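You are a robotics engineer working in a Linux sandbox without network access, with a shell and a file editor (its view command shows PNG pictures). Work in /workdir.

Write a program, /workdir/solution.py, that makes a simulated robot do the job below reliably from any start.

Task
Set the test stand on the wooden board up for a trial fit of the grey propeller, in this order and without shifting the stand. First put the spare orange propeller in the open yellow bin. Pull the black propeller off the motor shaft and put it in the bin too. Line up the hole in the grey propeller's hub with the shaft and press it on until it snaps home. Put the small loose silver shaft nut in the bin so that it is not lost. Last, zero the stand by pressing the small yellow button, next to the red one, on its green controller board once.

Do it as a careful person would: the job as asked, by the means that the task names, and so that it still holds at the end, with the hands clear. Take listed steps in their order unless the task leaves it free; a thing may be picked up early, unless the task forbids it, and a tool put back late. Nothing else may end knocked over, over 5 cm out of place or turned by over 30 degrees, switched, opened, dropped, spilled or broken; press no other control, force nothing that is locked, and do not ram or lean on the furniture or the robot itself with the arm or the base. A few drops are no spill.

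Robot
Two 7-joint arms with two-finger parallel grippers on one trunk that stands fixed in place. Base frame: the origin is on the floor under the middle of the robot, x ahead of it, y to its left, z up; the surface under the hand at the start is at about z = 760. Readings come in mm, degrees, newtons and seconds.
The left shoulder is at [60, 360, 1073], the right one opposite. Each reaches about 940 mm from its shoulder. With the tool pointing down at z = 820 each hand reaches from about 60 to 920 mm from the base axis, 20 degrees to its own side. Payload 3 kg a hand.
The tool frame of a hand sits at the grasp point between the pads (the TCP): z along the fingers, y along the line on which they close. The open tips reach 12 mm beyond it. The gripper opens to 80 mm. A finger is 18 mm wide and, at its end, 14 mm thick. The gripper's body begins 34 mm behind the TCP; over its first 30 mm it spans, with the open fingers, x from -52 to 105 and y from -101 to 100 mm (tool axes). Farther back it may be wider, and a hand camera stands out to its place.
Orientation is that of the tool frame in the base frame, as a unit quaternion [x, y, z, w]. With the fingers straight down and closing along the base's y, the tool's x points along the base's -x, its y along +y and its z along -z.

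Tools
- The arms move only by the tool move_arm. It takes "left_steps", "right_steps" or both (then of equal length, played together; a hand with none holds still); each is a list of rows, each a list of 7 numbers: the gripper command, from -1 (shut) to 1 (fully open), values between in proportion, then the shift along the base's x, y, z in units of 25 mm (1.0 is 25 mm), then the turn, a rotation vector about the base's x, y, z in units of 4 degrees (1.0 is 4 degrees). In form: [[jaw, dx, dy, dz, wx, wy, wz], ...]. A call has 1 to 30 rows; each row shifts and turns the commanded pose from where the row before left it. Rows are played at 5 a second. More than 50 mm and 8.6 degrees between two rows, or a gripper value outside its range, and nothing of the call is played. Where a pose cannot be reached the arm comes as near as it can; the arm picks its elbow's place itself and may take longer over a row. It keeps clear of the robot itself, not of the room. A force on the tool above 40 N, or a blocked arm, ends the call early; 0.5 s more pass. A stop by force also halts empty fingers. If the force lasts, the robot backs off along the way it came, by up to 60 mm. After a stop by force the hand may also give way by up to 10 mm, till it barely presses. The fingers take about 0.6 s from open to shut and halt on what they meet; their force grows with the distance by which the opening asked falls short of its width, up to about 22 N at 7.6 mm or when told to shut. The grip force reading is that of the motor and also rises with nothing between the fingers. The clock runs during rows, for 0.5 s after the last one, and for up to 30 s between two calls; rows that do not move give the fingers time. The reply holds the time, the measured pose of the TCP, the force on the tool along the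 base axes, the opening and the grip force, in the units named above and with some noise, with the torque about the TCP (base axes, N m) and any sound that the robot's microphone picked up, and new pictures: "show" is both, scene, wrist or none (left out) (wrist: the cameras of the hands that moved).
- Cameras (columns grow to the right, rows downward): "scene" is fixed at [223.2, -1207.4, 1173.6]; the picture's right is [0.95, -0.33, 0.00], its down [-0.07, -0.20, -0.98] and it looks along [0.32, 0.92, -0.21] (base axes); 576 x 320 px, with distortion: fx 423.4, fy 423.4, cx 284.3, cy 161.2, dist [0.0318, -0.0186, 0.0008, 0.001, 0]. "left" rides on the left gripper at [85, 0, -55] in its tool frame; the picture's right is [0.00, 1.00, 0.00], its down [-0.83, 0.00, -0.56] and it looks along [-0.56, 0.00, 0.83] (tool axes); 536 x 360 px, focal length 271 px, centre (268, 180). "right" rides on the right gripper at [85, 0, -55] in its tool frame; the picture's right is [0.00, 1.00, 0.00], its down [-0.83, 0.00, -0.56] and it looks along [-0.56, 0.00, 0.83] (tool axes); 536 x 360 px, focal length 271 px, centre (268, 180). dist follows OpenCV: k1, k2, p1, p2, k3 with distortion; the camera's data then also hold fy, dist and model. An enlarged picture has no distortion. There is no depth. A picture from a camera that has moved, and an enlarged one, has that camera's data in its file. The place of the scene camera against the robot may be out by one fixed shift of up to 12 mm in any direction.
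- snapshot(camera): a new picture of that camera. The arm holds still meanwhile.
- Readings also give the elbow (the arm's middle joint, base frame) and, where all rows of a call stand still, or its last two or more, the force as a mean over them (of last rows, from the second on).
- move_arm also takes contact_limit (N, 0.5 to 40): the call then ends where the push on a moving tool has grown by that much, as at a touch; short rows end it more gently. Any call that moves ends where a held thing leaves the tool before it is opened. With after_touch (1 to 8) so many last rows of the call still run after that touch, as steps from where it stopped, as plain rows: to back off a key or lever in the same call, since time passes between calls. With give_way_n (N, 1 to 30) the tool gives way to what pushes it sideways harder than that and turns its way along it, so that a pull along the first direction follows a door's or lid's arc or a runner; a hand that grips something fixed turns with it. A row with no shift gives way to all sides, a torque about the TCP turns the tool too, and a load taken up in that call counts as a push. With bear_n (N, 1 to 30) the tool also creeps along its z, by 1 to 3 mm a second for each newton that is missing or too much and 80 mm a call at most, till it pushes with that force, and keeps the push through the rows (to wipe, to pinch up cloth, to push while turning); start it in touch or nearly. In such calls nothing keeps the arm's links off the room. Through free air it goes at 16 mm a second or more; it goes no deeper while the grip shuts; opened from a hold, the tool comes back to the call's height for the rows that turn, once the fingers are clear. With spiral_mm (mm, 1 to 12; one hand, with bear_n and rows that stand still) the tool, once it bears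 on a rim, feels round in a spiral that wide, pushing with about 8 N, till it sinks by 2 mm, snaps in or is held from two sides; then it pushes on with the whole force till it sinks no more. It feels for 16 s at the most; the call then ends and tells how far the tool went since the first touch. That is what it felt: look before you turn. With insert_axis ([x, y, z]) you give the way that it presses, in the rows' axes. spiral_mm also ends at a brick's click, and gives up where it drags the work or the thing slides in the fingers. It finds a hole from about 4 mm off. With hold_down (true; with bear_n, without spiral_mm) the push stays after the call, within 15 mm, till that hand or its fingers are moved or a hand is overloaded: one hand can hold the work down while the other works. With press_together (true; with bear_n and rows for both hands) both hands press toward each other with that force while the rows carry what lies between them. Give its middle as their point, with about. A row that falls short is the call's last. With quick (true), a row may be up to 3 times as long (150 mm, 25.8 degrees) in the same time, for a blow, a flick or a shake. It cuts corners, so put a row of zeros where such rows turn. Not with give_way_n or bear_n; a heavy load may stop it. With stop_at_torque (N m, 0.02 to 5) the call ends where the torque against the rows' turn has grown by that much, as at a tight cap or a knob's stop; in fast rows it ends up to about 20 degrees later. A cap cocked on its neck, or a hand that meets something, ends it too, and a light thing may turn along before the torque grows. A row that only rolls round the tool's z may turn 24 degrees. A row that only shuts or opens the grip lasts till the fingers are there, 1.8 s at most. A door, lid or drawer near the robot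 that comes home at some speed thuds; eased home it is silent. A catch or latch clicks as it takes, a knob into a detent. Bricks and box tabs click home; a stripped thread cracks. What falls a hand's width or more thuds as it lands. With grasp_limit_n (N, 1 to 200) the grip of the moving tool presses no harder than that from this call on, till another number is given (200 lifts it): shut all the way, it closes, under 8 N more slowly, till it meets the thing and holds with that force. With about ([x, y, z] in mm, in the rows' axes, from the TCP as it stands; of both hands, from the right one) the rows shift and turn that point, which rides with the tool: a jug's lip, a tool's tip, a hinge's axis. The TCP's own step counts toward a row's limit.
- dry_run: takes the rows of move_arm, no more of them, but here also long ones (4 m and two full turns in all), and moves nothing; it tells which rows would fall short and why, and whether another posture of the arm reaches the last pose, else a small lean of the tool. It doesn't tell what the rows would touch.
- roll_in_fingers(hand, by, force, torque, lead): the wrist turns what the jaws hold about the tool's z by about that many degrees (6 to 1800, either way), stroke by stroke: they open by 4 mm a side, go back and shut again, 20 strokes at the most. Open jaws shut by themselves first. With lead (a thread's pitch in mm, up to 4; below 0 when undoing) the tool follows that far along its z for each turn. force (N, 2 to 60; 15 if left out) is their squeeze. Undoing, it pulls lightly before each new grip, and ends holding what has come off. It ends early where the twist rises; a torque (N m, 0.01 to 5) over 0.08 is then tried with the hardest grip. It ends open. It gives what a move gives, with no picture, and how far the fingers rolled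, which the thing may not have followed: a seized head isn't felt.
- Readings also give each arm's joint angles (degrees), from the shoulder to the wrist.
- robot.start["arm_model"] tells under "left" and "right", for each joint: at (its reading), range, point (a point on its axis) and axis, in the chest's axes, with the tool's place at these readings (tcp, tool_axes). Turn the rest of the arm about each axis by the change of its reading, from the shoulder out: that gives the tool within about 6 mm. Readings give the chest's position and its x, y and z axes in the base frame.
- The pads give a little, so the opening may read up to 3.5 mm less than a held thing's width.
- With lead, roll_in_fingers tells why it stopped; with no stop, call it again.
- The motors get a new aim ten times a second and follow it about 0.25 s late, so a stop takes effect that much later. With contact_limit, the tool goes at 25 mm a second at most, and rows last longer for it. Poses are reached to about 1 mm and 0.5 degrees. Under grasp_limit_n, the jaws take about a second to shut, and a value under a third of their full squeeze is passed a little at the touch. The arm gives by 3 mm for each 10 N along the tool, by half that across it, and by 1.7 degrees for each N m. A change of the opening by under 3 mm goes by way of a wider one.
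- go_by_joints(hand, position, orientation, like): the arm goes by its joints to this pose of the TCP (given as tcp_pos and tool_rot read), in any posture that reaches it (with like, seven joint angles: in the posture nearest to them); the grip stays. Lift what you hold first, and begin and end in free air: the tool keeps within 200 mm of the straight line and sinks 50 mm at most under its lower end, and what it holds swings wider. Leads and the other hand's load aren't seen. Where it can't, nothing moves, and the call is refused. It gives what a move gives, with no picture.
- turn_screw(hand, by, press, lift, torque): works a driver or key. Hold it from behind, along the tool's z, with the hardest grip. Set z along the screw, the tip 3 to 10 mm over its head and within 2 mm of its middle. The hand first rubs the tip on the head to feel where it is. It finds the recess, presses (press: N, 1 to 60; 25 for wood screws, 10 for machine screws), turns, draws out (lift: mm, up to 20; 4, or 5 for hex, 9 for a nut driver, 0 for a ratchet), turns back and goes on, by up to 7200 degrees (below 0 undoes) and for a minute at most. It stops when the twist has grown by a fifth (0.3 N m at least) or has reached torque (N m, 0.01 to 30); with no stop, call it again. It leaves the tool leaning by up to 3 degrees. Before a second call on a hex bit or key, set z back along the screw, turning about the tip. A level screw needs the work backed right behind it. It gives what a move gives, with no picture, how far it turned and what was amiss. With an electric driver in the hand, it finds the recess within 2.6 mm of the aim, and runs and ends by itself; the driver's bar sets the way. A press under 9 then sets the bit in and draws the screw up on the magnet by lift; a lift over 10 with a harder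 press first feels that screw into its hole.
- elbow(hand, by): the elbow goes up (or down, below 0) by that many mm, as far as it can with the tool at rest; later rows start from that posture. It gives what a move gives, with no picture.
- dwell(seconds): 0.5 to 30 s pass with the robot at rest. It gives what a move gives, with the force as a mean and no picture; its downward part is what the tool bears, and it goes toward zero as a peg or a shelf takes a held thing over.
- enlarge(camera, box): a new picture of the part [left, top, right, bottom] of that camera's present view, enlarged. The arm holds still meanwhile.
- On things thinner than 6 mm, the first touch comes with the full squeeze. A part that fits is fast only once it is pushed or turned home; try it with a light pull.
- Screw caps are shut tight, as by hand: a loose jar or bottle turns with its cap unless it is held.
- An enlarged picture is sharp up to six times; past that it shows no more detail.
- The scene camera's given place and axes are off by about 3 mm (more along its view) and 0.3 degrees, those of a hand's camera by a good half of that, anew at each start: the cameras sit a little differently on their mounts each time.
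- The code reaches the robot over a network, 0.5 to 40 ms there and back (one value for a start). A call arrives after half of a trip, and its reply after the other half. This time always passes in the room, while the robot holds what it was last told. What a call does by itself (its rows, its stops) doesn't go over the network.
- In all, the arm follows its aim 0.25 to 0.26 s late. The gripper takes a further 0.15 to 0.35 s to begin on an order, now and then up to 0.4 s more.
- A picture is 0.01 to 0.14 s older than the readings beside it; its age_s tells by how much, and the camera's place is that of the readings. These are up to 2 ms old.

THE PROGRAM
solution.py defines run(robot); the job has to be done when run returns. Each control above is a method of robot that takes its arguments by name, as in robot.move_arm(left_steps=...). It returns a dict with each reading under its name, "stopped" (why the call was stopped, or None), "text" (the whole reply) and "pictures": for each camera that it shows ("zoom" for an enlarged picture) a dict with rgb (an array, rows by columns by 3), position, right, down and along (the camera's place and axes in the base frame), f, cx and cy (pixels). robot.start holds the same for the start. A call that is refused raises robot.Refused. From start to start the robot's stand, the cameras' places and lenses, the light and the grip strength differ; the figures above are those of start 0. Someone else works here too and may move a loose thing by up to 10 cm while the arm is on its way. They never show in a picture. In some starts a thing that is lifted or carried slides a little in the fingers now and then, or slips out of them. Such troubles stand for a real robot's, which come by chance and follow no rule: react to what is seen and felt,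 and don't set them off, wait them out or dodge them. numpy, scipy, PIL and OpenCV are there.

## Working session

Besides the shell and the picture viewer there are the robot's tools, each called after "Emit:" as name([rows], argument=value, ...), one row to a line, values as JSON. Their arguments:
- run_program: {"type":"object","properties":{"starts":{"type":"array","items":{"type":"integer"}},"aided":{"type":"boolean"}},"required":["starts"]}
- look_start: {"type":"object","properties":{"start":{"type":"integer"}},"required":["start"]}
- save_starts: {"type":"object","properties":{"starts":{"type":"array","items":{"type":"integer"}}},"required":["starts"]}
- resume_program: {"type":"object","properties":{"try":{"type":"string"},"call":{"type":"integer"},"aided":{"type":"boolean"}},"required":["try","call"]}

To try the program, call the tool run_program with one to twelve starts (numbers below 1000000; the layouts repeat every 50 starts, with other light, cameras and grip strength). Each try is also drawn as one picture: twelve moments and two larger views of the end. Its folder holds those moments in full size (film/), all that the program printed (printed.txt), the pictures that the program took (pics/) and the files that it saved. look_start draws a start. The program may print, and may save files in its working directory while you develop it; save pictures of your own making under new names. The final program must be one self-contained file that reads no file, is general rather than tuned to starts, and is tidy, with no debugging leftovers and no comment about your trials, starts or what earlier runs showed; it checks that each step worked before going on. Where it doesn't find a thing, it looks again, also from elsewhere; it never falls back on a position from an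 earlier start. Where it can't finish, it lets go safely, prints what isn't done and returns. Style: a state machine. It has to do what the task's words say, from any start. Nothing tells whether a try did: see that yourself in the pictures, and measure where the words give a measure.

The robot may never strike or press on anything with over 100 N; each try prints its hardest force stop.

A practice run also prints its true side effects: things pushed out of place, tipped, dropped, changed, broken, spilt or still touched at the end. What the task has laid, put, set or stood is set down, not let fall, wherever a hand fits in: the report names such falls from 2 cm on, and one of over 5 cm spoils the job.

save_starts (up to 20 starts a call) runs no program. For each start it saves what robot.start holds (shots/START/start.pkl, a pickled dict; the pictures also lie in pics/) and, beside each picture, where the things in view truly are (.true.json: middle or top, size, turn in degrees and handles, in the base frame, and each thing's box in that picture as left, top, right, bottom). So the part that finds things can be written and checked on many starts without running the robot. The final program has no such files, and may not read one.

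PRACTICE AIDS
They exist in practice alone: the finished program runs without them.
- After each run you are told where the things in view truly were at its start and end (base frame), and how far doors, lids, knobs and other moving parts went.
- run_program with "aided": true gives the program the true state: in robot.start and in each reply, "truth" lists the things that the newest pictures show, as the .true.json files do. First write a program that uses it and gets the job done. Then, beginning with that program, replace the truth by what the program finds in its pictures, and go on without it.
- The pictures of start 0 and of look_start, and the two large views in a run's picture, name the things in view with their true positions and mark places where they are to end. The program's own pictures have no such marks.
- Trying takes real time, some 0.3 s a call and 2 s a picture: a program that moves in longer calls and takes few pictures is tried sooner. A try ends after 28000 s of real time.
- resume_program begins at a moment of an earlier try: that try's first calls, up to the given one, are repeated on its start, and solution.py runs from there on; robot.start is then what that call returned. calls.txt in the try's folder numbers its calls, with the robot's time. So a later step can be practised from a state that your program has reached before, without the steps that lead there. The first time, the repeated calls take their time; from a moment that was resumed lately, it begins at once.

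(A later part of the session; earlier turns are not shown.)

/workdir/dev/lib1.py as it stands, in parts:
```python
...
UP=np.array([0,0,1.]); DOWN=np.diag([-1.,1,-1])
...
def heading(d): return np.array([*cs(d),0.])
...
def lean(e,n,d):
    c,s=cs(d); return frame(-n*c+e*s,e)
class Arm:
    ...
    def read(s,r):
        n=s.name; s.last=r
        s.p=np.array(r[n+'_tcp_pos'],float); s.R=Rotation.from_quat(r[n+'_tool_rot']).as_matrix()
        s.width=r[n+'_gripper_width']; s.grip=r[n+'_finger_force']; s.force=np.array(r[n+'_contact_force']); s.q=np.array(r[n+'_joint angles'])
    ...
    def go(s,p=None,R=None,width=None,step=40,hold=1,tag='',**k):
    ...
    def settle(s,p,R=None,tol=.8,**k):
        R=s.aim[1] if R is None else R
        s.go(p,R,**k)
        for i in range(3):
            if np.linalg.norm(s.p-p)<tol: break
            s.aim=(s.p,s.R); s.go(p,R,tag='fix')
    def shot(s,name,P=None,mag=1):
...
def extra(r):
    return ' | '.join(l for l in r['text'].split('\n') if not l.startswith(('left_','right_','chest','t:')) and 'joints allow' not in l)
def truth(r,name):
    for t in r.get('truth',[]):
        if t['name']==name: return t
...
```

```bash
cd /workdir; for s in 1 2 3 5 6 7 8 9; do echo "== $s"; grep '^>>' runs/014_start$s/printed.txt | grep -v -e ' above' -e ' near' -e 'press' -e "^>> {'name" | sed 's/propeller//; s/array//; s/stopped in row.*measured one//; s/\.0,/,/g; s/\.0\]/]/g' | cut -c1-120 | awk '{printf "%s\n",$0}' | grep -e orange -e black -e 'grey' -e since -e MOVED | grep -v p2; done | cut -c4-
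```

```text
1
MOVED LATE orange  [ 450. -220.  765.] {'name': 'orange propeller', 'centre': [420, -171, 765], 'size': [178, 21, 10]
orange  held (([-5.8, -0.1,  9. ]), [420, -169, 855], -89, 1, [849, 860]) w 13.6 39.1
orange  g0 (([-6.1,  0.1, 10.2]), [460, -69, 859], 132, 46, [848, 871]) w 13.6 39.0
orange  g1 [-59.2  -0.9  45.9] 2.4 39.2
orange  p0 (([-58.9,  -0.6,  45.9]), [455, 232, 964], 19, 75, [904, 1023]) w 1.4 38.6
orange  p1 (([-59.3,  -1.1,  45.7]), [454, 233, 813], 19, 75, [755, 872]) w 1.4 39.1
black  held (([-6.9, -0.2, 10. ]), [690, -25, 875], -134, 90, [798, 952]) w 13.4 38.8
black  g0 (([-7.5, -0.2,  9.7]), [461, -70, 859], -98, 45, [777, 940]) w 13.4 39.3
black  g1 [-81.    0.8  47.6] 2.2 39.0
black  p0 (([-81.7,  -0.1,  47.6]), [448, 231, 962], 171, 106, [866, 1059]) w 1.2 38.9
black  p1 (([-82.7,   0.2,  44.9]), [448, 230, 811], 174, 106, [713, 910]) w 1.2 38.8
grey  held (([-5.9, -0.2,  9.9]), [480, -1, 854], 0, 0, [850, 859]) w 13.1 38.4
grey  s0 (([-5.8, -0.2,  9.3]), [681, -18, 873], 46, 90, [795, 950]) w 13.1 39.1
the left tool went since the first touch: [11, -10.7, 1.2] | heard: snap |  -0.5425824702219242
2
MOVED LATE orange  [ 500. -270.  765.] {'name': 'orange propeller', 'centre': [463, -187, 765], 'size': [178, 21, 10]
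orange  held (([-6.3,  0.2,  9. ]), [463, -189, 857], -100, 1, [852, 862]) w 13.3 30.1
orange  g0 (([-6.4,  0.2,  9.7]), [510, -120, 860], 132, 46, [849, 871]) w 13.3 29.9
orange  g1 [-60.3  -0.2  46.1] 2.7 30.2
orange  p0 (([-59.8,  -0.6,  50.8]), [502, 180, 958], 19, 76, [896, 1021]) w 1.2 30.0
orange  p1 (([-60.5,  -0.6,  49.6]), [502, 180, 817], 19, 76, [757, 878]) w 1.2 30.2
black  held (([-6.6, -0.5,  9.1]), [739, -75, 875], -134, 90, [798, 952]) w 13.1 29.6
black  g0 (([-64. ,  30.4,  97.3]), [547, -158, 765], -94, 3, [754, 776]) w 0.3 23.2
black  g1 [ -63.6 -105.2   72.3] 0.0 20.6
black  p0 (([  12.6, -330.3,  246.7]), [547, -158, 765], -94, 3, [754, 776]) w 0.0 20.6
black  p1 (([   9.4, -328.6,   87.9]), [547, -158, 765], -94, 3, [754, 776]) w 0.0 21.0
MOVED grey  [530.  -50.  764.5] {'name': 'grey propeller', 'centre': [530, -58, 768], 'size': [203, 19, 9], 'yaw': 4,
MOVED LATE grey  [530.  -58.  764.5] {'name': 'grey propeller', 'centre': [530, -58, 768], 'size': [203, 19, 9], 'yaw
grey  held (([-3.8, -0.4,  5. ]), [530, -57, 859], 4, 90, [847, 872]) w 9.0 29.7
grey  s0 (([-3.8, -0.5,  4.6]), [729, -63, 874], 49, 44, [799, 948]) w 9.0 29.7
the left tool went since the first touch: [11.6, 4.8, 7.2] |  6.8881517840842665
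3
orange  held (([-6.2, -0.2,  9.7]), [499, -221, 856], -90, 0, [851, 861]) w 13.0 41.1
orange  g0 (([-7.5,  0.5, 12.2]), [512, -67, 858], 133, 45, [847, 869]) w 12.9 41.0
orange  g1 [-59.8  -1.9  45.8] 1.8 40.7
orange  p0 (([-59.5,  -1.2,  45.5]), [501, 235, 965], 19, 75, [906, 1024]) w 1.5 41.4
orange  p1 (([-55.3,  -6.4,  86.3]), [504, 239, 769], 28, 175, [761, 776]) w 0.0 29.5
black  held (([-7.2, -0.1,  8.7]), [739, -25, 874], -134, 90, [797, 951]) w 13.1 40.3
black  g0 (([-6.7, -0.5,  9. ]), [511, -70, 860], -97, 45, [779, 941]) w 13.1 41.0
black  g1 [-82.4   0.9  47.3] 1.9 40.9
black  p0 (([-82.3,  -0.6,  47. ]), [499, 226, 965], 171, 106, [868, 1061]) w 0.8 40.9
black  p1 (([-82.7,  -0.5,  46.3]), [498, 229, 811], 173, 106, [713, 910]) w 0.8 40.8
grey  held (([-5.7,  0.4,  9.9]), [529, 0, 855], 0, 0, [850, 860]) w 13.3 41.6
grey  s0 (([-5.8,  0.1,  9.4]), [734, -18, 872], 46, 90, [795, 950]) w 13.3 41.0
the left tool went since the first touch: [11.3, -10.4, 0.5] | heard: snap |  -0.26718726502622525
5
MOVED LATE orange  [ 450. -220.  765.] {'name': 'orange propeller', 'centre': [401, -138, 765], 'size': [178, 21, 10]
orange  held (([-5.9, -0.4,  8.9]), [402, -137, 856], -91, 2, [850, 861]) w 13.1 25.4
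orange  g0 (([-5.8, -0.3,  9.6]), [460, -70, 860], 132, 47, [848, 872]) w 13.1 25.1
orange  g1 [-60.6  -0.5  46. ] 2.6 24.6
orange  p0 (([-60.8,  -1. ,  45.7]), [451, 231, 964], 19, 75, [904, 1023]) w 1.1 24.8
orange  p1 (([-62.3,  -1.1,  44. ]), [450, 230, 811], 19, 75, [755, 868]) w 1.1 24.6
black  held (([-6.8,  0.2, 10.6]), [689, -26, 874], -134, 90, [797, 951]) w 13.3 25.1
black  g0 (([-7.4,  0.2,  9.6]), [461, -70, 859], -97, 45, [777, 940]) w 13.3 25.3
black  g1 [-80.3   0.6  47.7] 2.8 25.2
black  p0 (([-80.6,   0.4,  47.5]), [448, 230, 962], 171, 106, [866, 1059]) w 1.0 24.9
black  p1 (([-81.9,   0.7,  44.2]), [448, 230, 811], 174, 106, [713, 910]) w 1.0 24.9
grey  held (([-5.5, -0.1,  9.1]), [479, 0, 856], 0, 0, [851, 860]) w 13.3 25.7
grey  s0 (([-5.7,  0.3, 10. ]), [682, -19, 873], 46, 90, [796, 951]) w 13.3 24.6
the left tool went since the first touch: [10.8, -11.1, 1.5] | heard: snap |  -0.40118265314214197
6
orange  held (([-6.2, -0.5,  9.1]), [502, -271, 856], -90, 0, [851, 861]) w 13.3 41.1
orange  g0 (([-6.2,  0.1,  9.1]), [510, -120, 860], 132, 45, [849, 871]) w 13.3 41.0
orange  g1 [-60.   -0.5  46.8] 2.0 40.8
orange  p0 (([-59.5,  -0.6,  46.4]), [501, 182, 965], 19, 75, [906, 1024]) w 0.9 41.2
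orange  p1 (([-60.5,  -1.2,  44.7]), [502, 183, 814], 19, 75, [757, 871]) w 0.9 41.1
black  held (([-6.3, -0.2,  9.8]), [739, -75, 874], -134, 90, [797, 951]) w 13.1 40.9
black  g0 (([-7.2, -0.6, 10. ]), [511, -120, 860], -97, 45, [779, 942]) w 13.1 40.3
black  g1 [-82.1   0.4  45.8] 1.9 40.7
black  p0 (([-87.6,  -0.3,  49.3]), [505, 182, 959], 170, 107, [862, 1055]) w 0.8 41.2
black  p1 (([-89.8,  -0. ,  45.4]), [507, 182, 809], 174, 106, [710, 908]) w 0.8 41.0
grey  held (([-5.6,  0. ,  9.2]), [529, -50, 855], 0, 0, [850, 859]) w 13.0 40.8
grey  s0 (([-6.6, -0.3, 10. ]), [733, -70, 873], 46, 90, [795, 950]) w 13.0 41.1
the left tool went since the first touch: [11.4, -10.5, 0.7] | heard: snap |  -0.11838301898258255
7
MOVED LATE orange  [ 500. -220.  765.] {'name': 'orange propeller', 'centre': [494, -122, 765], 'size': [178, 21, 10]
orange  held (([-5.4, -0.4,  9.6]), [495, -121, 856], -90, 2, [850, 862]) w 13.3 29.5
orange  g0 (([-5.5,  0.1,  9.4]), [509, -69, 860], 132, 44, [848, 872]) w 13.3 30.3
orange  g1 [-58.5   0.2  46. ] 3.0 29.7
orange  p0 (([-58.4,  -0.8,  46.2]), [501, 232, 964], 19, 75, [906, 1023]) w 1.4 29.7
orange  p1 (([-59.1,  -0.5,  45.1]), [506, 234, 812], 19, 75, [755, 869]) w 1.4 30.4
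black  held (([-7.9, -0. ,  9.7]), [739, -25, 875], -134, 90, [797, 952]) w 13.2 29.9
black  g0 (([-7.3, -0.1, 10.2]), [511, -71, 859], -98, 45, [777, 941]) w 13.2 30.1
black  g1 [-80.4   0.2  47.8] 2.8 29.9
black  p0 (([-80.4,   1. ,  46.8]), [494, 228, 962], 170, 106, [865, 1058]) w 1.2 29.9
black  p1 (([-82.1,   0.6,  44.3]), [498, 230, 812], 174, 106, [714, 911]) w 1.2 30.1
grey  held (([-7.1, -0.3,  9.3]), [529, -1, 854], 0, 0, [850, 859]) w 13.3 29.7
grey  s0 (([-6.8,  0.3,  9.1]), [731, -18, 873], 46, 90, [796, 950]) w 13.3 30.0
the left tool went since the first touch: [10.5, -11.2, 0.7] | heard: snap |  0.10975963605881203
8
orange  held (([-6. ,  0.1,  9.6]), [550, -270, 855], -90, 0, [850, 860]) w 13.2 30.9
orange  g0 (([-5.6, -0.1,  9.3]), [560, -120, 860], 132, 45, [849, 871]) w 13.2 31.2
orange  g1 [-59.9  -1.   47.2] 1.8 30.4
orange  p0 (([-60.5,  -0.6,  46.9]), [551, 181, 962], 19, 75, [903, 1022]) w 1.4 30.4
orange  p1 (([-61.6,  -0.7,  44.2]), [550, 180, 811], 19, 75, [755, 867]) w 1.4 30.9
black  held (([-6.7,  0.3, 10.4]), [789, -76, 875], -134, 90, [798, 952]) w 13.3 31.1
black  g0 (([-6.1, -0.5, 10. ]), [560, -121, 860], -98, 44, [779, 940]) w 13.3 31.2
black  g1 [-80.3   0.4  46.9] 2.1 31.1
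black  p0 (([-80.9,   0.3,  47.4]), [549, 178, 963], 171, 106, [867, 1060]) w 1.0 31.1
black  p1 (([-81.7,   0.7,  43.7]), [548, 180, 811], 174, 106, [712, 909]) w 1.0 31.0
grey  held (([-6. ,  0.3,  9.8]), [580, -50, 855], 0, 2, [850, 860]) w 13.2 31.2
grey  s0 (([-6.3, -0.2,  9.4]), [780, -70, 873], 45, 91, [795, 950]) w 13.2 31.1
the left tool went since the first touch: [11.5, -10.4, 0.2] | heard: snap |  -0.18291257005259856
9
orange  held (([-5.6, -0.3,  9.2]), [450, -220, 855], -90, 0, [850, 860]) w 13.4 24.8
orange  g0 (([-6.5,  0.2,  8.6]), [460, -71, 860], 132, 45, [849, 871]) w 13.4 25.0
orange  g1 [-58.7   0.   47.3] 2.2 24.9
orange  p0 (([-59. ,  -0.6,  47.2]), [455, 231, 965], 19, 75, [906, 1024]) w 1.2 25.0
orange  p1 (([-61.4,  -0.6,  44. ]), [452, 231, 810], 19, 74, [755, 866]) w 1.2 25.1
black  held (([-6.3, -0.4,  9.9]), [690, -26, 876], -134, 90, [799, 953]) w 13.4 25.1
black  g0 (([-6.6,  0.2, 10.3]), [459, -71, 860], -98, 45, [779, 942]) w 13.4 25.5
black  g1 [-79.9   0.5  46.4] 2.8 24.9
black  p0 (([-79.9,   0.7,  46.3]), [449, 226, 963], 170, 106, [867, 1060]) w 1.2 25.3
black  p1 (([-81.6,   0.7,  42.6]), [448, 229, 812], 174, 106, [714, 910]) w 1.2 25.1
grey  held (([-6.6, -0.4,  9.4]), [479, -1, 855], 0, 0, [850, 859]) w 13.4 24.4
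grey  s0 (([-7. ,  0.1,  9.6]), [683, -19, 875], 46, 90, [798, 952]) w 13.4 24.8
the left tool went since the first touch: [10.8, -10.8, 0.6] | heard: snap |  0.4546206783003299
```

```bash
cd /workdir; grep -n -B3 -A6 -i -e 'left the' -e 'slip' -e 'thud' runs/014_start2/printed.txt runs/014_start3/printed.txt runs/014_start6/printed.txt -h | cut -c1-260 | head -70; grep -h 'spinner' runs/014_start6/printed.txt | cut -c1-200;  grep -h 'orange propeller p2' runs/014_start*/printed.txt | cut -c1-200
```

```text
56-85  left [709.1 -46.7 934.1] err [ 0.1 -0.1  1.6] 0.5 F [0.5 0.4 0.2] w 13.1 29.2 J [ 25  38   3  95 103  39 -78]  
57-86  left [709.2 -46.8 920. ] err [-0.1  0.2  0.6] 0.5 F [-0.2 -0.5 -0.9] w 13.1 30.1 J [ 25  39   3  95 104  40 -80]  
58-89  left [ 504.3 -114.5  927.9] err [-0.9  2.1  1.2] 0.5 F [ 0.6 -0.8 -0.3] w 13.0 30.0 J [ 31  22  12 119  95  31 -10]  
59:90  left [ 504.3 -114.5  867.9] err [-0.4  0.1  0.8] 0.5 F [ 0.2  0.6 -0.3] w 0.3 22.9 J [ 33  30  11 116 102  32 -18] stopped in row 3 (left hand): the held thing left the tool; the commanded pose is now the measured one stopped in row 3 (left hand): the h
60-91 fix left [ 504.3 -114.5  867.9] err [-0.5  0.2  0.6] 0.4 F [ 0.7 -0.3  0.7] w 0.3 23.2 J [ 33  30  11 116 103  32 -19]  
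61-94  right [ 486.3 -224.9 1012.6] err [0.7 0.6 1.6] 0.3 F [ 0.1 -0.7 -0.1] w 36.3 0.0 J [  4  -5  -4 139  53  71 -66]  
62-95  right [ 475.8 -215.5  898.5] err [0.2 0.5 2.2] 0.3 F [0.1 0.1 0. ] w 36.3 0.1 J [  5   8  -2 142  62  61 -80]  
63->> black propeller g0 (array([-64. ,  30.4,  97.3]), [547.0, -158.0, 765.0], -94.0, 3, [754.0, 776.0]) w 0.3 23.2
64-97  right [ 449.6 -191.8  863.1] err [-0.1 -0.4  1.5] 0.3 F [-0.9 -1.2  0.1] w 36.3 0.0 J [  7  10   0 145  68  56 -85]  
65-98 fix right [ 449.6 -191.8  863.1] err [-0.1  0.4  0.5] 0.2 F [-0.6 -0.1  0.4] w 36.3 0.0 J [  7  11   0 145  68  57 -86]  
--
32-50  left [ 558.9  251.4 1010. ] err [-1.8  3.1  0.6] 0.3 F [-0.1  1.   0.2] w 1.5 41.4 J [  18   -3   -6  131    0   51 -147]  
33->> orange propeller p0 (array([-59.5,  -1.2,  45.5]), [501.0, 235.0, 965.0], 19.0, 75, [906.0, 1024.0]) w 1.5 41.4
34-53  left [558.9 251.4 880. ] err [-1.5  1.7 -0.6] 0.1 F [ 0.1 -0.1  0.3] w 0.0 29.2 J [  17   12   -5  136    2   32 -149]  
35:53 fix left [558.9 251.4 880. ] err [-1.6  1.6 -0.6] 0.1 F [ 0.3  0.2 -0.6] w 0.0 28.7 J [  17   12   -5  136    2   32 -149] stopped in row 1 (left hand): the held thing left the tool; the commanded pose is now the measured one stopped in row 1 (left hand)
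36-54 fix left [558.9 251.4 880. ] err [ 0.1 -0.7  0.4] 0.1 F [-0.2 -0.5 -0.3] w 0.0 28.3 J [  17   12   -4  135    2   33 -149]  
37-55 fix left [558.9 251.4 880. ] err [ 0.2  0.5 -0.6] 0.1 F [ 0.6  0.  -0.2] w 0.0 29.3 J [  17   12   -5  136    2   32 -149]  
38-58  left [558.9 251.4 855. ] err [-0.9  0.4  0.4] 0.1 F [0.8 0.6 0.2] w 0.0 29.5 J [  17   15   -4  136    2   29 -149]  
39->> orange propeller p1 (array([-55.3,  -6.4,  86.3]), [504.0, 239.0, 769.0], 28.0, 175, [761.0, 776.0]) w 0.0 29.5
40-60  left [558.9 251.4 855. ] err [-0.9  0.4  0.4] 0.1 F [-0.1  0.3 -0.7] w 14.2 0.0 J [  17   15   -4  136    2   29 -149]  
41-61  left [558.9 251.4 975. ] err [-1.6 -1.1  0.7] 0.1 F [-0.3  1.  -1. ] w 14.2 0.1 J [  16    1   -4  133    0   46 -148]  
--
104-173  left [ 590.  -170.   773.3] err [-0.9 -0.3  0.1] 0.3 F [-1.4  0.4 -0.3] w 8.9 40.6 J [44 59  2 71 -2 50 46]  
105-175  left [ 590. -170.  965.] err [0.7 0.7 0.9] 0.4 F [1.6 0.  0.2] w 8.9 41.1 J [44 43  2 70 -2 67 46]  
106->> spinner nut held (array([-3.3,  0.3,  7.9]), [594.0, -169.0, 958.0], -91.0, 91, [953.0, 963.0]) w 8.9 41.1
107:177  left [500.  146.  958.9] err [  57.2 -202.8    2.8] 61.3 F [-0.5  1.2  0.5] w 0.0 31.2 J [ 39  28   4  94 -12  67  16] stopped in row 8 (left hand): the held thing left the tool; the commanded pose is now the measured one heard: thud | stopped in row 
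108-179  left [500.  157.4 902.5] err [ 0.3 -0.2  0.4] 0.3 F [0.2 0.1 0.5] w 0.0 30.8 J [ 29   7  -2 136 -16  43   7]  
109-182  left [500.  214.8 820.6] err [  0.9 -33.2  45.8] 0.5 F [0.  0.4 0.5] w 0.0 31.2 J [ 27  11  -3 138 -18  37   6] stopped in row 4 (left hand): the force on the tool changed by as much as was asked; the commanded pose now lies on the row's line, as far 
110-183  left [500. 232. 796.] err [  1.  -50.6  70.4] 0.2 F [0.7 0.  1.2] w 0.0 31.4 J [ 27  11  -3 138 -18  37   6] stopped in row 2 (left hand): the force on the tool changed by as much as was asked; the commanded pose now lies on the row's line, as far alo
111->> spinner nut p1 (array([-279.8, -213.1,   32.9]), [621.0, -135.0, 765.0], -20.0, 116, [756.0, 773.0]) w 0.0 31.4
112-184  left [501.  181.4 866.4] err [0. 0. 0.] 0.0 F [-0.2  0.4  0.6] w 21.9 0.1 J [ 27  11  -3 138 -18  37   7]  
113-186  left [500.  157.4 902.5] err [-0.8  2.1 -0.1] 0.1 F [0.2 0.6 0.1] w 21.9 0.1 J [ 28   7  -1 136 -16  43   7]  
>> spinner nut above (array([  1.2,   1. , 199.9]), [593.0, -170.0, 765.0], -90.0, 90, [760.0, 770.0]) w 30.0 0.0
>> spinner nut near (array([-3.1,  0.4, 17.7]), [593.0, -170.0, 765.0], -90.0, 90, [760.0, 770.0]) w 30.0 0.0
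>> spinner nut held (array([-3.3,  0.3,  7.9]), [594.0, -169.0, 958.0], -91.0, 91, [953.0, 963.0]) w 8.9 41.1
>> spinner nut p1 (array([-279.8, -213.1,   32.9]), [621.0, -135.0, 765.0], -20.0, 116, [756.0, 773.0]) w 0.0 31.4
>> spinner nut p2 (array([-273.6, -200.9,   72.2]), [621.0, -135.0, 765.0], -20.0, 116, [756.0, 773.0]) w 21.9 0.1
>> orange propeller p2 (array([-48.2,   6.2, 206.1]), [467.0, 229.0, 769.0], 25.0, 2, [763.0, 775.0]) w 14.2 0.1
>> orange propeller p2 (array([-48.8,  34.8, 206.6]), [523.0, 152.0, 769.0], 25.0, 175, [761.0, 776.0]) w 14.1 0.1
>> orange propeller p2 (array([-53.6,  -7.5, 206.8]), [504.0, 239.0, 769.0], 28.0, 175, [761.0, 776.0]) w 14.2 0.1
>> orange propeller p2 (array([-54.2,  17.5, 205. ]), [465.0, 216.0, 769.0], 33.0, 2, [763.0, 775.0]) w 14.2 0.2
>> orange propeller p2 (array([-50.7,  33.2, 206.1]), [524.0, 154.0, 769.0], 18.0, 175, [761.0, 776.0]) w 14.1 0.2
>> orange propeller p2 (array([-44.4,  18.6, 208.8]), [524.0, 218.0, 769.0], 36.0, 2, [763.0, 775.0]) w 14.4 0.0
>> orange propeller p2 (array([-50.1,  16.3, 205. ]), [567.0, 168.0, 769.0], 27.0, 2, [763.0, 775.0]) w 14.3 0.0
>> orange propeller p2 (array([-49. ,  18.9, 204. ]), [471.0, 218.0, 769.0], 37.0, 2, [763.0, 775.0]) w 14.5 0.0
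```

```bash
cd /workdir; cat >> dev/lib1.py <<'E'
import builtins
_log=open('log.txt','w')
def print(*a): builtins.print(*a,file=_log,flush=True)
E
cat > dev/e11.py <<'E'
def run(robot):
    Lf,A=Arm(robot,'left'),Arm(robot,'right')
    off=np.array(truth(robot.start,'parts bin')['centre'])-[550,180,822]; off[2]=0
    Lf.go([480,380,1080],DOWN)
    Bt=off+[910,-233,786]; f=heading(40); l=heading(130); R=lean(-f,UP,-30)
    Pb=Bt-2.5*f-4*l-R@[9,0,12]
    A.go([600,-260,1020],DOWN,width=0); A.go(Pb+[-30,-30,160],R); r=A.shot('b0',Bt,4); print('>>',truth(r,'zero button'))
    for rep in range(4):
      for name,step,n,kw in [('c2',2,8,1),('c5',5,3,1),('jab3',8,1,0),('jab5',10,1,0),('two',5,2,0)]:
        A.settle(Pb+[0,0,6],step=20)
        if kw:
            rows=[[-1,0,0,-step/25,0,0,0]]*n+[[-1,0,0,10/25,0,0,0]]
            r=robot.move_arm(right_steps=rows,contact_limit=2,after_touch=1)
        else:
            rows=[[-1,0,0,-step/25,0,0,0]]*n+[[-1,0,0,0,0,0,0]]+[[-1,0,0,step*n/25,0,0,0]]
            r=robot.move_arm(right_steps=rows)
        A.read(r); A.aim=(A.p,A.R); print('>>',name,r['text'].count('click'),A.p-Pb,extra(r)[:80])
    A.go(Pb+[-30,-30,160]); r=A.shot('b2',Bt,4); print('>>',truth(r,'zero button'))
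E
cat dev/lib1.py dev/e11.py > solution.py
```

```text
(no output)
```

Emit:
run_program(starts=[1,8], aided=true)

```text
start 1: the program ran to its end; ended at 69 s after 59 calls; force stops 0; side effects: none; picture: runs/015_start1/film.png
truly, at the start (base frame, mm): orange propeller middle [450.0, -220.0, 765.0], turned -90.0 degrees; parts bin middle [450.0, 230.0, 822.0], turned -90.0 degrees; motor bell middle [727.0, -63.0, 874.0], turned to 0.0 degrees (shut 0.0, open 360.0); black propeller middle [711.0, -47.0, 874.0], turned -134.0 degrees; spinner nut middle [543.0, -120.0, 765.0], turned -90.0 degrees; pliers middle [685.0, 267.0, 768.0], turned -8.0 degrees; grey propeller middle [480.0, 0.0, 765.0], turned 0.0 degrees; plug adapter middle [681.0, 396.0, 764.0], turned -75.0 degrees
truly, at the end (base frame, mm): orange propeller middle [450.0, -220.0, 765.0], turned -90.0 degrees; parts bin middle [450.0, 230.0, 822.0], turned -90.0 degrees; motor bell middle [727.0, -63.0, 874.0], turned to 0.0 degrees (shut 0.0, open 360.0); black propeller middle [711.0, -47.0, 874.0], turned -134.0 degrees; spinner nut middle [543.0, -120.0, 765.0], turned -90.0 degrees; zero button middle [819.0, -182.0, 785.0], slid to -0.0 (shut 0.0, open 1.0); jumper wire middle [877.0, -140.0, 832.0]; balance wire middle [818.0, -217.0, 780.0]; balance wire middle [818.0, -218.0, 778.0]; record button middle [826.0, -170.0, 785.0], slid to -0.0 (shut 0.0, open 1.0); balance wire middle [818.0, -218.0, 776.0]; big battery middle [730.0, -180.0, 781.0], turned 148.0 degrees; jumper wire middle [891.0, -118.0, 832.0]; jumper wire middle [865.0, -102.0, 826.0]; battery lead middle [837.0, -238.0, 774.0]; battery lead middle [837.0, -245.0, 774.0]
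truly, parts that move: motor bell turns from 0 (shut) to 360 (open) degrees: 0 at the start, 0 to 0 on the way, 0 at the end; zero button slides from 0 (shut) to 1 (open) mm: -0 at the start, -0 to 0.1 on the way, -0 at the end; record button slides from 0 (shut) to 1 (open) mm: -0 at the start, -0 to -0 on the way, -0 at the end

start 8: the program ran to its end; ended at 71 s after 59 calls; force stops 0; side effects: none; picture: runs/015_start8/film.png
truly, at the start (base frame, mm): orange propeller middle [550.0, -270.0, 765.0], turned -90.0 degrees; parts bin middle [550.0, 180.0, 822.0], turned -90.0 degrees; motor bell middle [827.0, -113.0, 874.0], turned to 0.0 degrees (shut 0.0, open 360.0); black propeller middle [811.0, -97.0, 874.0], turned -134.0 degrees; spinner nut middle [643.0, -170.0, 765.0], turned -90.0 degrees; marker pen middle [460.0, -450.0, 769.0], turned -90.0 degrees
truly, at the end (base frame, mm): orange propeller middle [550.0, -270.0, 765.0], turned -90.0 degrees; parts bin middle [550.0, 180.0, 822.0], turned -90.0 degrees; motor bell middle [827.0, -113.0, 874.0], turned to 0.0 degrees (shut 0.0, open 360.0); black propeller middle [811.0, -97.0, 874.0], turned -134.0 degrees; spinner nut middle [643.0, -170.0, 765.0], turned -90.0 degrees; zero button middle [916.0, -227.0, 785.0], slid to -0.0 (shut 0.0, open 1.0); jumper wire middle [973.0, -188.0, 832.0]; balance wire middle [918.0, -267.0, 780.0]; balance wire middle [918.0, -268.0, 778.0]; record button middle [922.0, -216.0, 785.0], slid to -0.0 (shut 0.0, open 1.0); balance wire middle [918.0, -268.0, 776.0]; big battery middle [830.0, -230.0, 781.0], turned 148.0 degrees; jumper wire middle [988.0, -167.0, 832.0]; jumper wire middle [963.0, -149.0, 826.0]; battery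 lead middle [937.0, -288.0, 774.0]; battery lead middle [937.0, -295.0, 774.0]
truly, parts that move: motor bell turns from 0 (shut) to 360 (open) degrees: 0 at the start, 0 to 0 on the way, 0 at the end; zero button slides from 0 (shut) to 1 (open) mm: -0 at the start, -0 to 0.1 on the way, -0 at the end; record button slides from 0 (shut) to 1 (open) mm: -0 at the start, -0 to -0 on the way, -0 at the end
```

```bash
cd /workdir; grep -h '^>>' runs/015_start*/log.txt | cut -c1-170
```

```text
>> {'name': 'zero button', 'centre': [810.0, -183.0, 785.0], 'handles': [[810.0, -183.0, 786.0]], 'moves': 'slides', 'axis': [0.0, 0.0, -1.0], 'now': -0.0, 'shut_open': [
>> c2 2 [-0.   0.   8.3] a touch in row 6; it went on from row 9 | heard: click, click
>> c5 3 [ 1.4  0.1 -1.3] heard: click, click, click | stopped in row 4 (right hand): the force on the too
>> jab3 0 [ 0.8 -0.4  6.4] 
>> jab5 2 [0.3 0.7 5.2] heard: click, click
>> two 0 [-1.2 -0.2  7. ] 
>> c2 3 [-0.9 -0.3  5.3] a touch in row 7; it went on from row 9 | heard: click, click, click
>> c5 3 [ 0.2 -0.7 -3.4] heard: click, click, click | stopped in row 4 (right hand): the force on the too
>> jab3 0 [0.1 0.3 7. ] 
>> jab5 2 [0.4 0.6 4. ] heard: click, click
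>> two 0 [-0.4 -0.3  6.9] 
>> c2 4 [-0.6 -0.2  6.4] a touch in row 8; it went on from row 9 | heard: click, click, click, click
>> c5 1 [ 0.7 -0.7 -4.8] heard: click | stopped in row 4 (right hand): the force on the tool changed by a
>> jab3 0 [-0.4 -0.5  5.9] 
>> jab5 0 [ 0.7 -0.3  5.4] 
>> two 0 [ 0.1 -0.4  5.4] 
>> c2 0 [-0.2 -0.5  4.8] a touch in row 7; it went on from row 9
>> c5 0 [-0.6 -0.4 -4.6] stopped in row 4 (right hand): the force on the tool changed by as much as was a
>> jab3 0 [-0.1  0.6  6. ] 
>> jab5 0 [-0.4  0.6  6.1] 
>> two 0 [-0.3 -0.7  5.6] 
>> {'name': 'zero button', 'centre': [819.0, -182.0, 785.0], 'handles': [[819.0, -182.0, 786.0]], 'moves': 'slides', 'axis': [0.0, 0.0, -1.0], 'now': -0.0, 'shut_open': [
>> {'name': 'zero button', 'centre': [910.0, -233.0, 785.0], 'handles': [[910.0, -233.0, 786.0]], 'moves': 'slides', 'axis': [0.0, 0.0, -1.0], 'now': -0.0, 'shut_open': [
>> c2 2 [-0.3 -0.3  8.9] a touch in row 5; it went on from row 9 | heard: click, click
>> c5 2 [ 0.5  0.6 -2.1] heard: click, click | stopped in row 4 (right hand): the force on the tool chang
>> jab3 0 [-0.3 -0.5  6.2] 
>> jab5 1 [-0.2  0.5  5.9] heard: click
>> two 1 [ 0.9 -0.6  5.6] heard: click
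>> c2 4 [0.1 0.6 5.8] a touch in row 7; it went on from row 9 | heard: click, click, click, click
>> c5 1 [ 0.2 -0.1 -4.6] heard: click | stopped in row 4 (right hand): the force on the tool changed by a
>> jab3 0 [-0.4 -0.2  6.4] 
>> jab5 0 [-0.1  0.   5.9] 
>> two 0 [0.6 0.2 3.5] 
>> c2 0 [-0.3  0.6  5.7] a touch in row 8; it went on from row 9
>> c5 0 [ 1.1 -0.9 -4.8] stopped in row 4 (right hand): the force on the tool changed by as much as was a
>> jab3 0 [-0.3 -0.1  4.9] 
>> jab5 0 [-0.   0.1  5.3] 
>> two 0 [ 0.5 -0.7  5.6] 
>> c2 0 [-0.9  0.4  4.4] a touch in row 8; it went on from row 9
>> c5 0 [ 1.1  0.4 -4.9] stopped in row 4 (right hand): the force on the tool changed by as much as was a
>> jab3 0 [-1.3  0.5  5.4] 
>> jab5 0 [-0.2 -0.1  6.3] 
>> two 0 [ 0.8 -0.3  6.1] 
>> {'name': 'zero button', 'centre': [916.0, -227.0, 785.0], 'handles': [[916.0, -227.0, 786.0]], 'moves': 'slides', 'axis': [0.0, 0.0, -1.0], 'now': -0.0, 'shut_open': [
```

```bash
cd /workdir; ls; ls dev; ls runs; cat dev/lib1.py
```

```text
dev
pics
runs
shots
solution.py
start0
binopt.py
camerr.py
camerr2.py
e1.py
e10.py
e11.py
e2.py
e3.py
e4.py
e5.py
e6.py
e7.py
e8.py
e9.py
geo.py
ik.py
lib0.py
lib1.py
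m.png
m1.png
m2.png
mont.py
o1.txt
o2.txt
t1.py
t2.py
tab.py
002_start1
004_start0
005_start0
006_start0
007_start0
008_start0
009_start0
010_start0
011_start0
012_start0
012_start4
013_start0
014_start1
014_start2
014_start3
014_start5
014_start6
014_start7
014_start8
014_start9
015_start1
015_start8
import math, pickle
import numpy as np, cv2
from scipy.spatial.transform import Rotation
np.set_printoptions(precision=1,suppress=True,linewidth=200)
UP=np.array([0,0,1.]); DOWN=np.diag([-1.,1,-1])
CAM_P=np.array([85.,0,-55]); CAM_A=np.array([-0.562,0,0.8271])
def unit(v):
    v=np.asarray(v,float); return v/np.linalg.norm(v)
def rot(axis,deg): return Rotation.from_rotvec(unit(axis)*math.radians(deg)).as_matrix()
def rotvec(R): return np.degrees(Rotation.from_matrix(R).as_rotvec())
def cs(d): return math.cos(math.radians(d)),math.sin(math.radians(d))
def heading(d): return np.array([*cs(d),0.])
def frame(z,x):
    z=unit(z); x=np.asarray(x,float); x=unit(x-z*(np.dot(x,z))); return np.column_stack([x,np.cross(z,x),z])
def lean(e,n,d):
    c,s=cs(d); return frame(-n*c+e*s,e)
class Arm:
    def __init__(s,robot,name):
        s.robot=robot; s.name=name; s.side=1 if name=='left' else -1; s.jaw=1.; s.read(robot.start); s.aim=(s.p,s.R)
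    def read(s,r):
        n=s.name; s.last=r
        s.p=np.array(r[n+'_tcp_pos'],float); s.R=Rotation.from_quat(r[n+'_tool_rot']).as_matrix()
        s.width=r[n+'_gripper_width']; s.grip=r[n+'_finger_force']; s.force=np.array(r[n+'_contact_force']); s.q=np.array(r[n+'_joint angles'])
    def split(s,p,R):
        z=R[:,2]; ax=np.cross(-UP,z); t=ax/max(np.linalg.norm(ax),1e-9)*math.acos(np.clip(-z[2],-1,1))
        F=Rotation.from_rotvec(t).as_matrix().T@R@DOWN
        yaw=math.degrees(math.atan2(F[1,0],F[0,0]))
        mid=math.degrees(math.atan2(p[1]-360*s.side,p[0]-60))-45*s.side
        return np.r_[np.degrees(t),(yaw-mid+180)%360-180+mid]
    def rows(s,start,p,R,step,turn=7):
        p0,R0=start; a,b=s.split(p0,R0),s.split(p,R)
        n=max(1,math.ceil(max(np.linalg.norm(p-p0)/step,np.linalg.norm(b-a)/turn*1.1)))
        out=[]; prev=R0
        for i in range(1,n+1):
            m=a+(b-a)*i/n; Q=Rotation.from_rotvec(np.radians(m[:3])).as_matrix()@rot(UP,m[3])@DOWN
            out.append([s.jaw,*((p-p0)/n/25),*(rotvec(Q@prev.T)/4)]); prev=Q
        return out
    def go(s,p=None,R=None,width=None,step=40,hold=1,tag='',**k):
        p=s.aim[0] if p is None else np.asarray(p,float); R=s.aim[1] if R is None else R
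        if width is not None: s.jaw=width/40-1
        rows=s.rows(s.aim,p,R,step)+[[s.jaw,0,0,0,0,0,0]]*hold
        rows=[[float(x) for x in r] for r in rows]
        while rows:
            r=s.robot.move_arm(**{s.name+'_steps':rows[:30]},**k); rows=rows[30:]; s.read(r)
            if r['stopped']: break
        s.aim=(s.p,s.R) if r['stopped'] or 'out of reach' in r['text'] else (p,R)
        print('%.0f'%r['t'],tag,s.name,p,'err',s.p-p,'%.1f'%np.linalg.norm(rotvec(s.R@R.T)),'F',s.force,'w',s.width,s.grip,'J',np.round(s.q).astype(int),r['stopped'] or '',extra(r))
        return r
    def settle(s,p,R=None,tol=.8,**k):
        R=s.aim[1] if R is None else R
        s.go(p,R,**k)
        for i in range(3):
            if np.linalg.norm(s.p-p)<tol: break
            s.aim=(s.p,s.R); s.go(p,R,tag='fix')
    def shot(s,name,P=None,mag=1):
        if mag==1: r=s.robot.snapshot(camera=s.name); pic=r['pictures'][s.name]
        else:
            d=s.R.T@(P-s.p)-CAM_P; z=d@CAM_A
            u=268+270.8*d[1]/z; v=180+270.8*(d@np.cross(CAM_A,[0,1,0]))/z; w=536/mag; h=360/mag
            u=min(max(u,w/2),536-w/2); v=min(max(v,h/2),360-h/2)
            r=s.robot.enlarge(camera=s.name,box=[int(u-w/2),int(v-h/2),int(u+w/2),int(v+h/2)]); pic=r['pictures']['zoom']
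        s.read(r) if s.name+'_tcp_pos' in r else None
        pickle.dump(dict(pic,read={k:v for k,v in r.items() if k!='pictures'}),open(name+'.pkl','wb')); cv2.imwrite(name+'.png',pic['rgb'][:,:,::-1])
        return r
    def look(s,target,dist,R,**k):
        return s.go(np.asarray(target,float)-dist*(R@CAM_A)-R@CAM_P,R,**k)
def extra(r):
    return ' | '.join(l for l in r['text'].split('\n') if not l.startswith(('left_','right_','chest','t:')) and 'joints allow' not in l)
def truth(r,name):
    for t in r.get('truth',[]):
        if t['name']==name: return t
def scene(robot,name,box=None):
    r=robot.snapshot(camera='scene') if box is None else robot.enlarge(camera='scene',box=box)
    cv2.imwrite(name+'.png',r['pictures']['scene' if box is None else 'zoom']['rgb'][:,:,::-1]); return r
import builtins
_log=open('log.txt','w')
def print(*a): builtins.print(*a,file=_log,flush=True)
```

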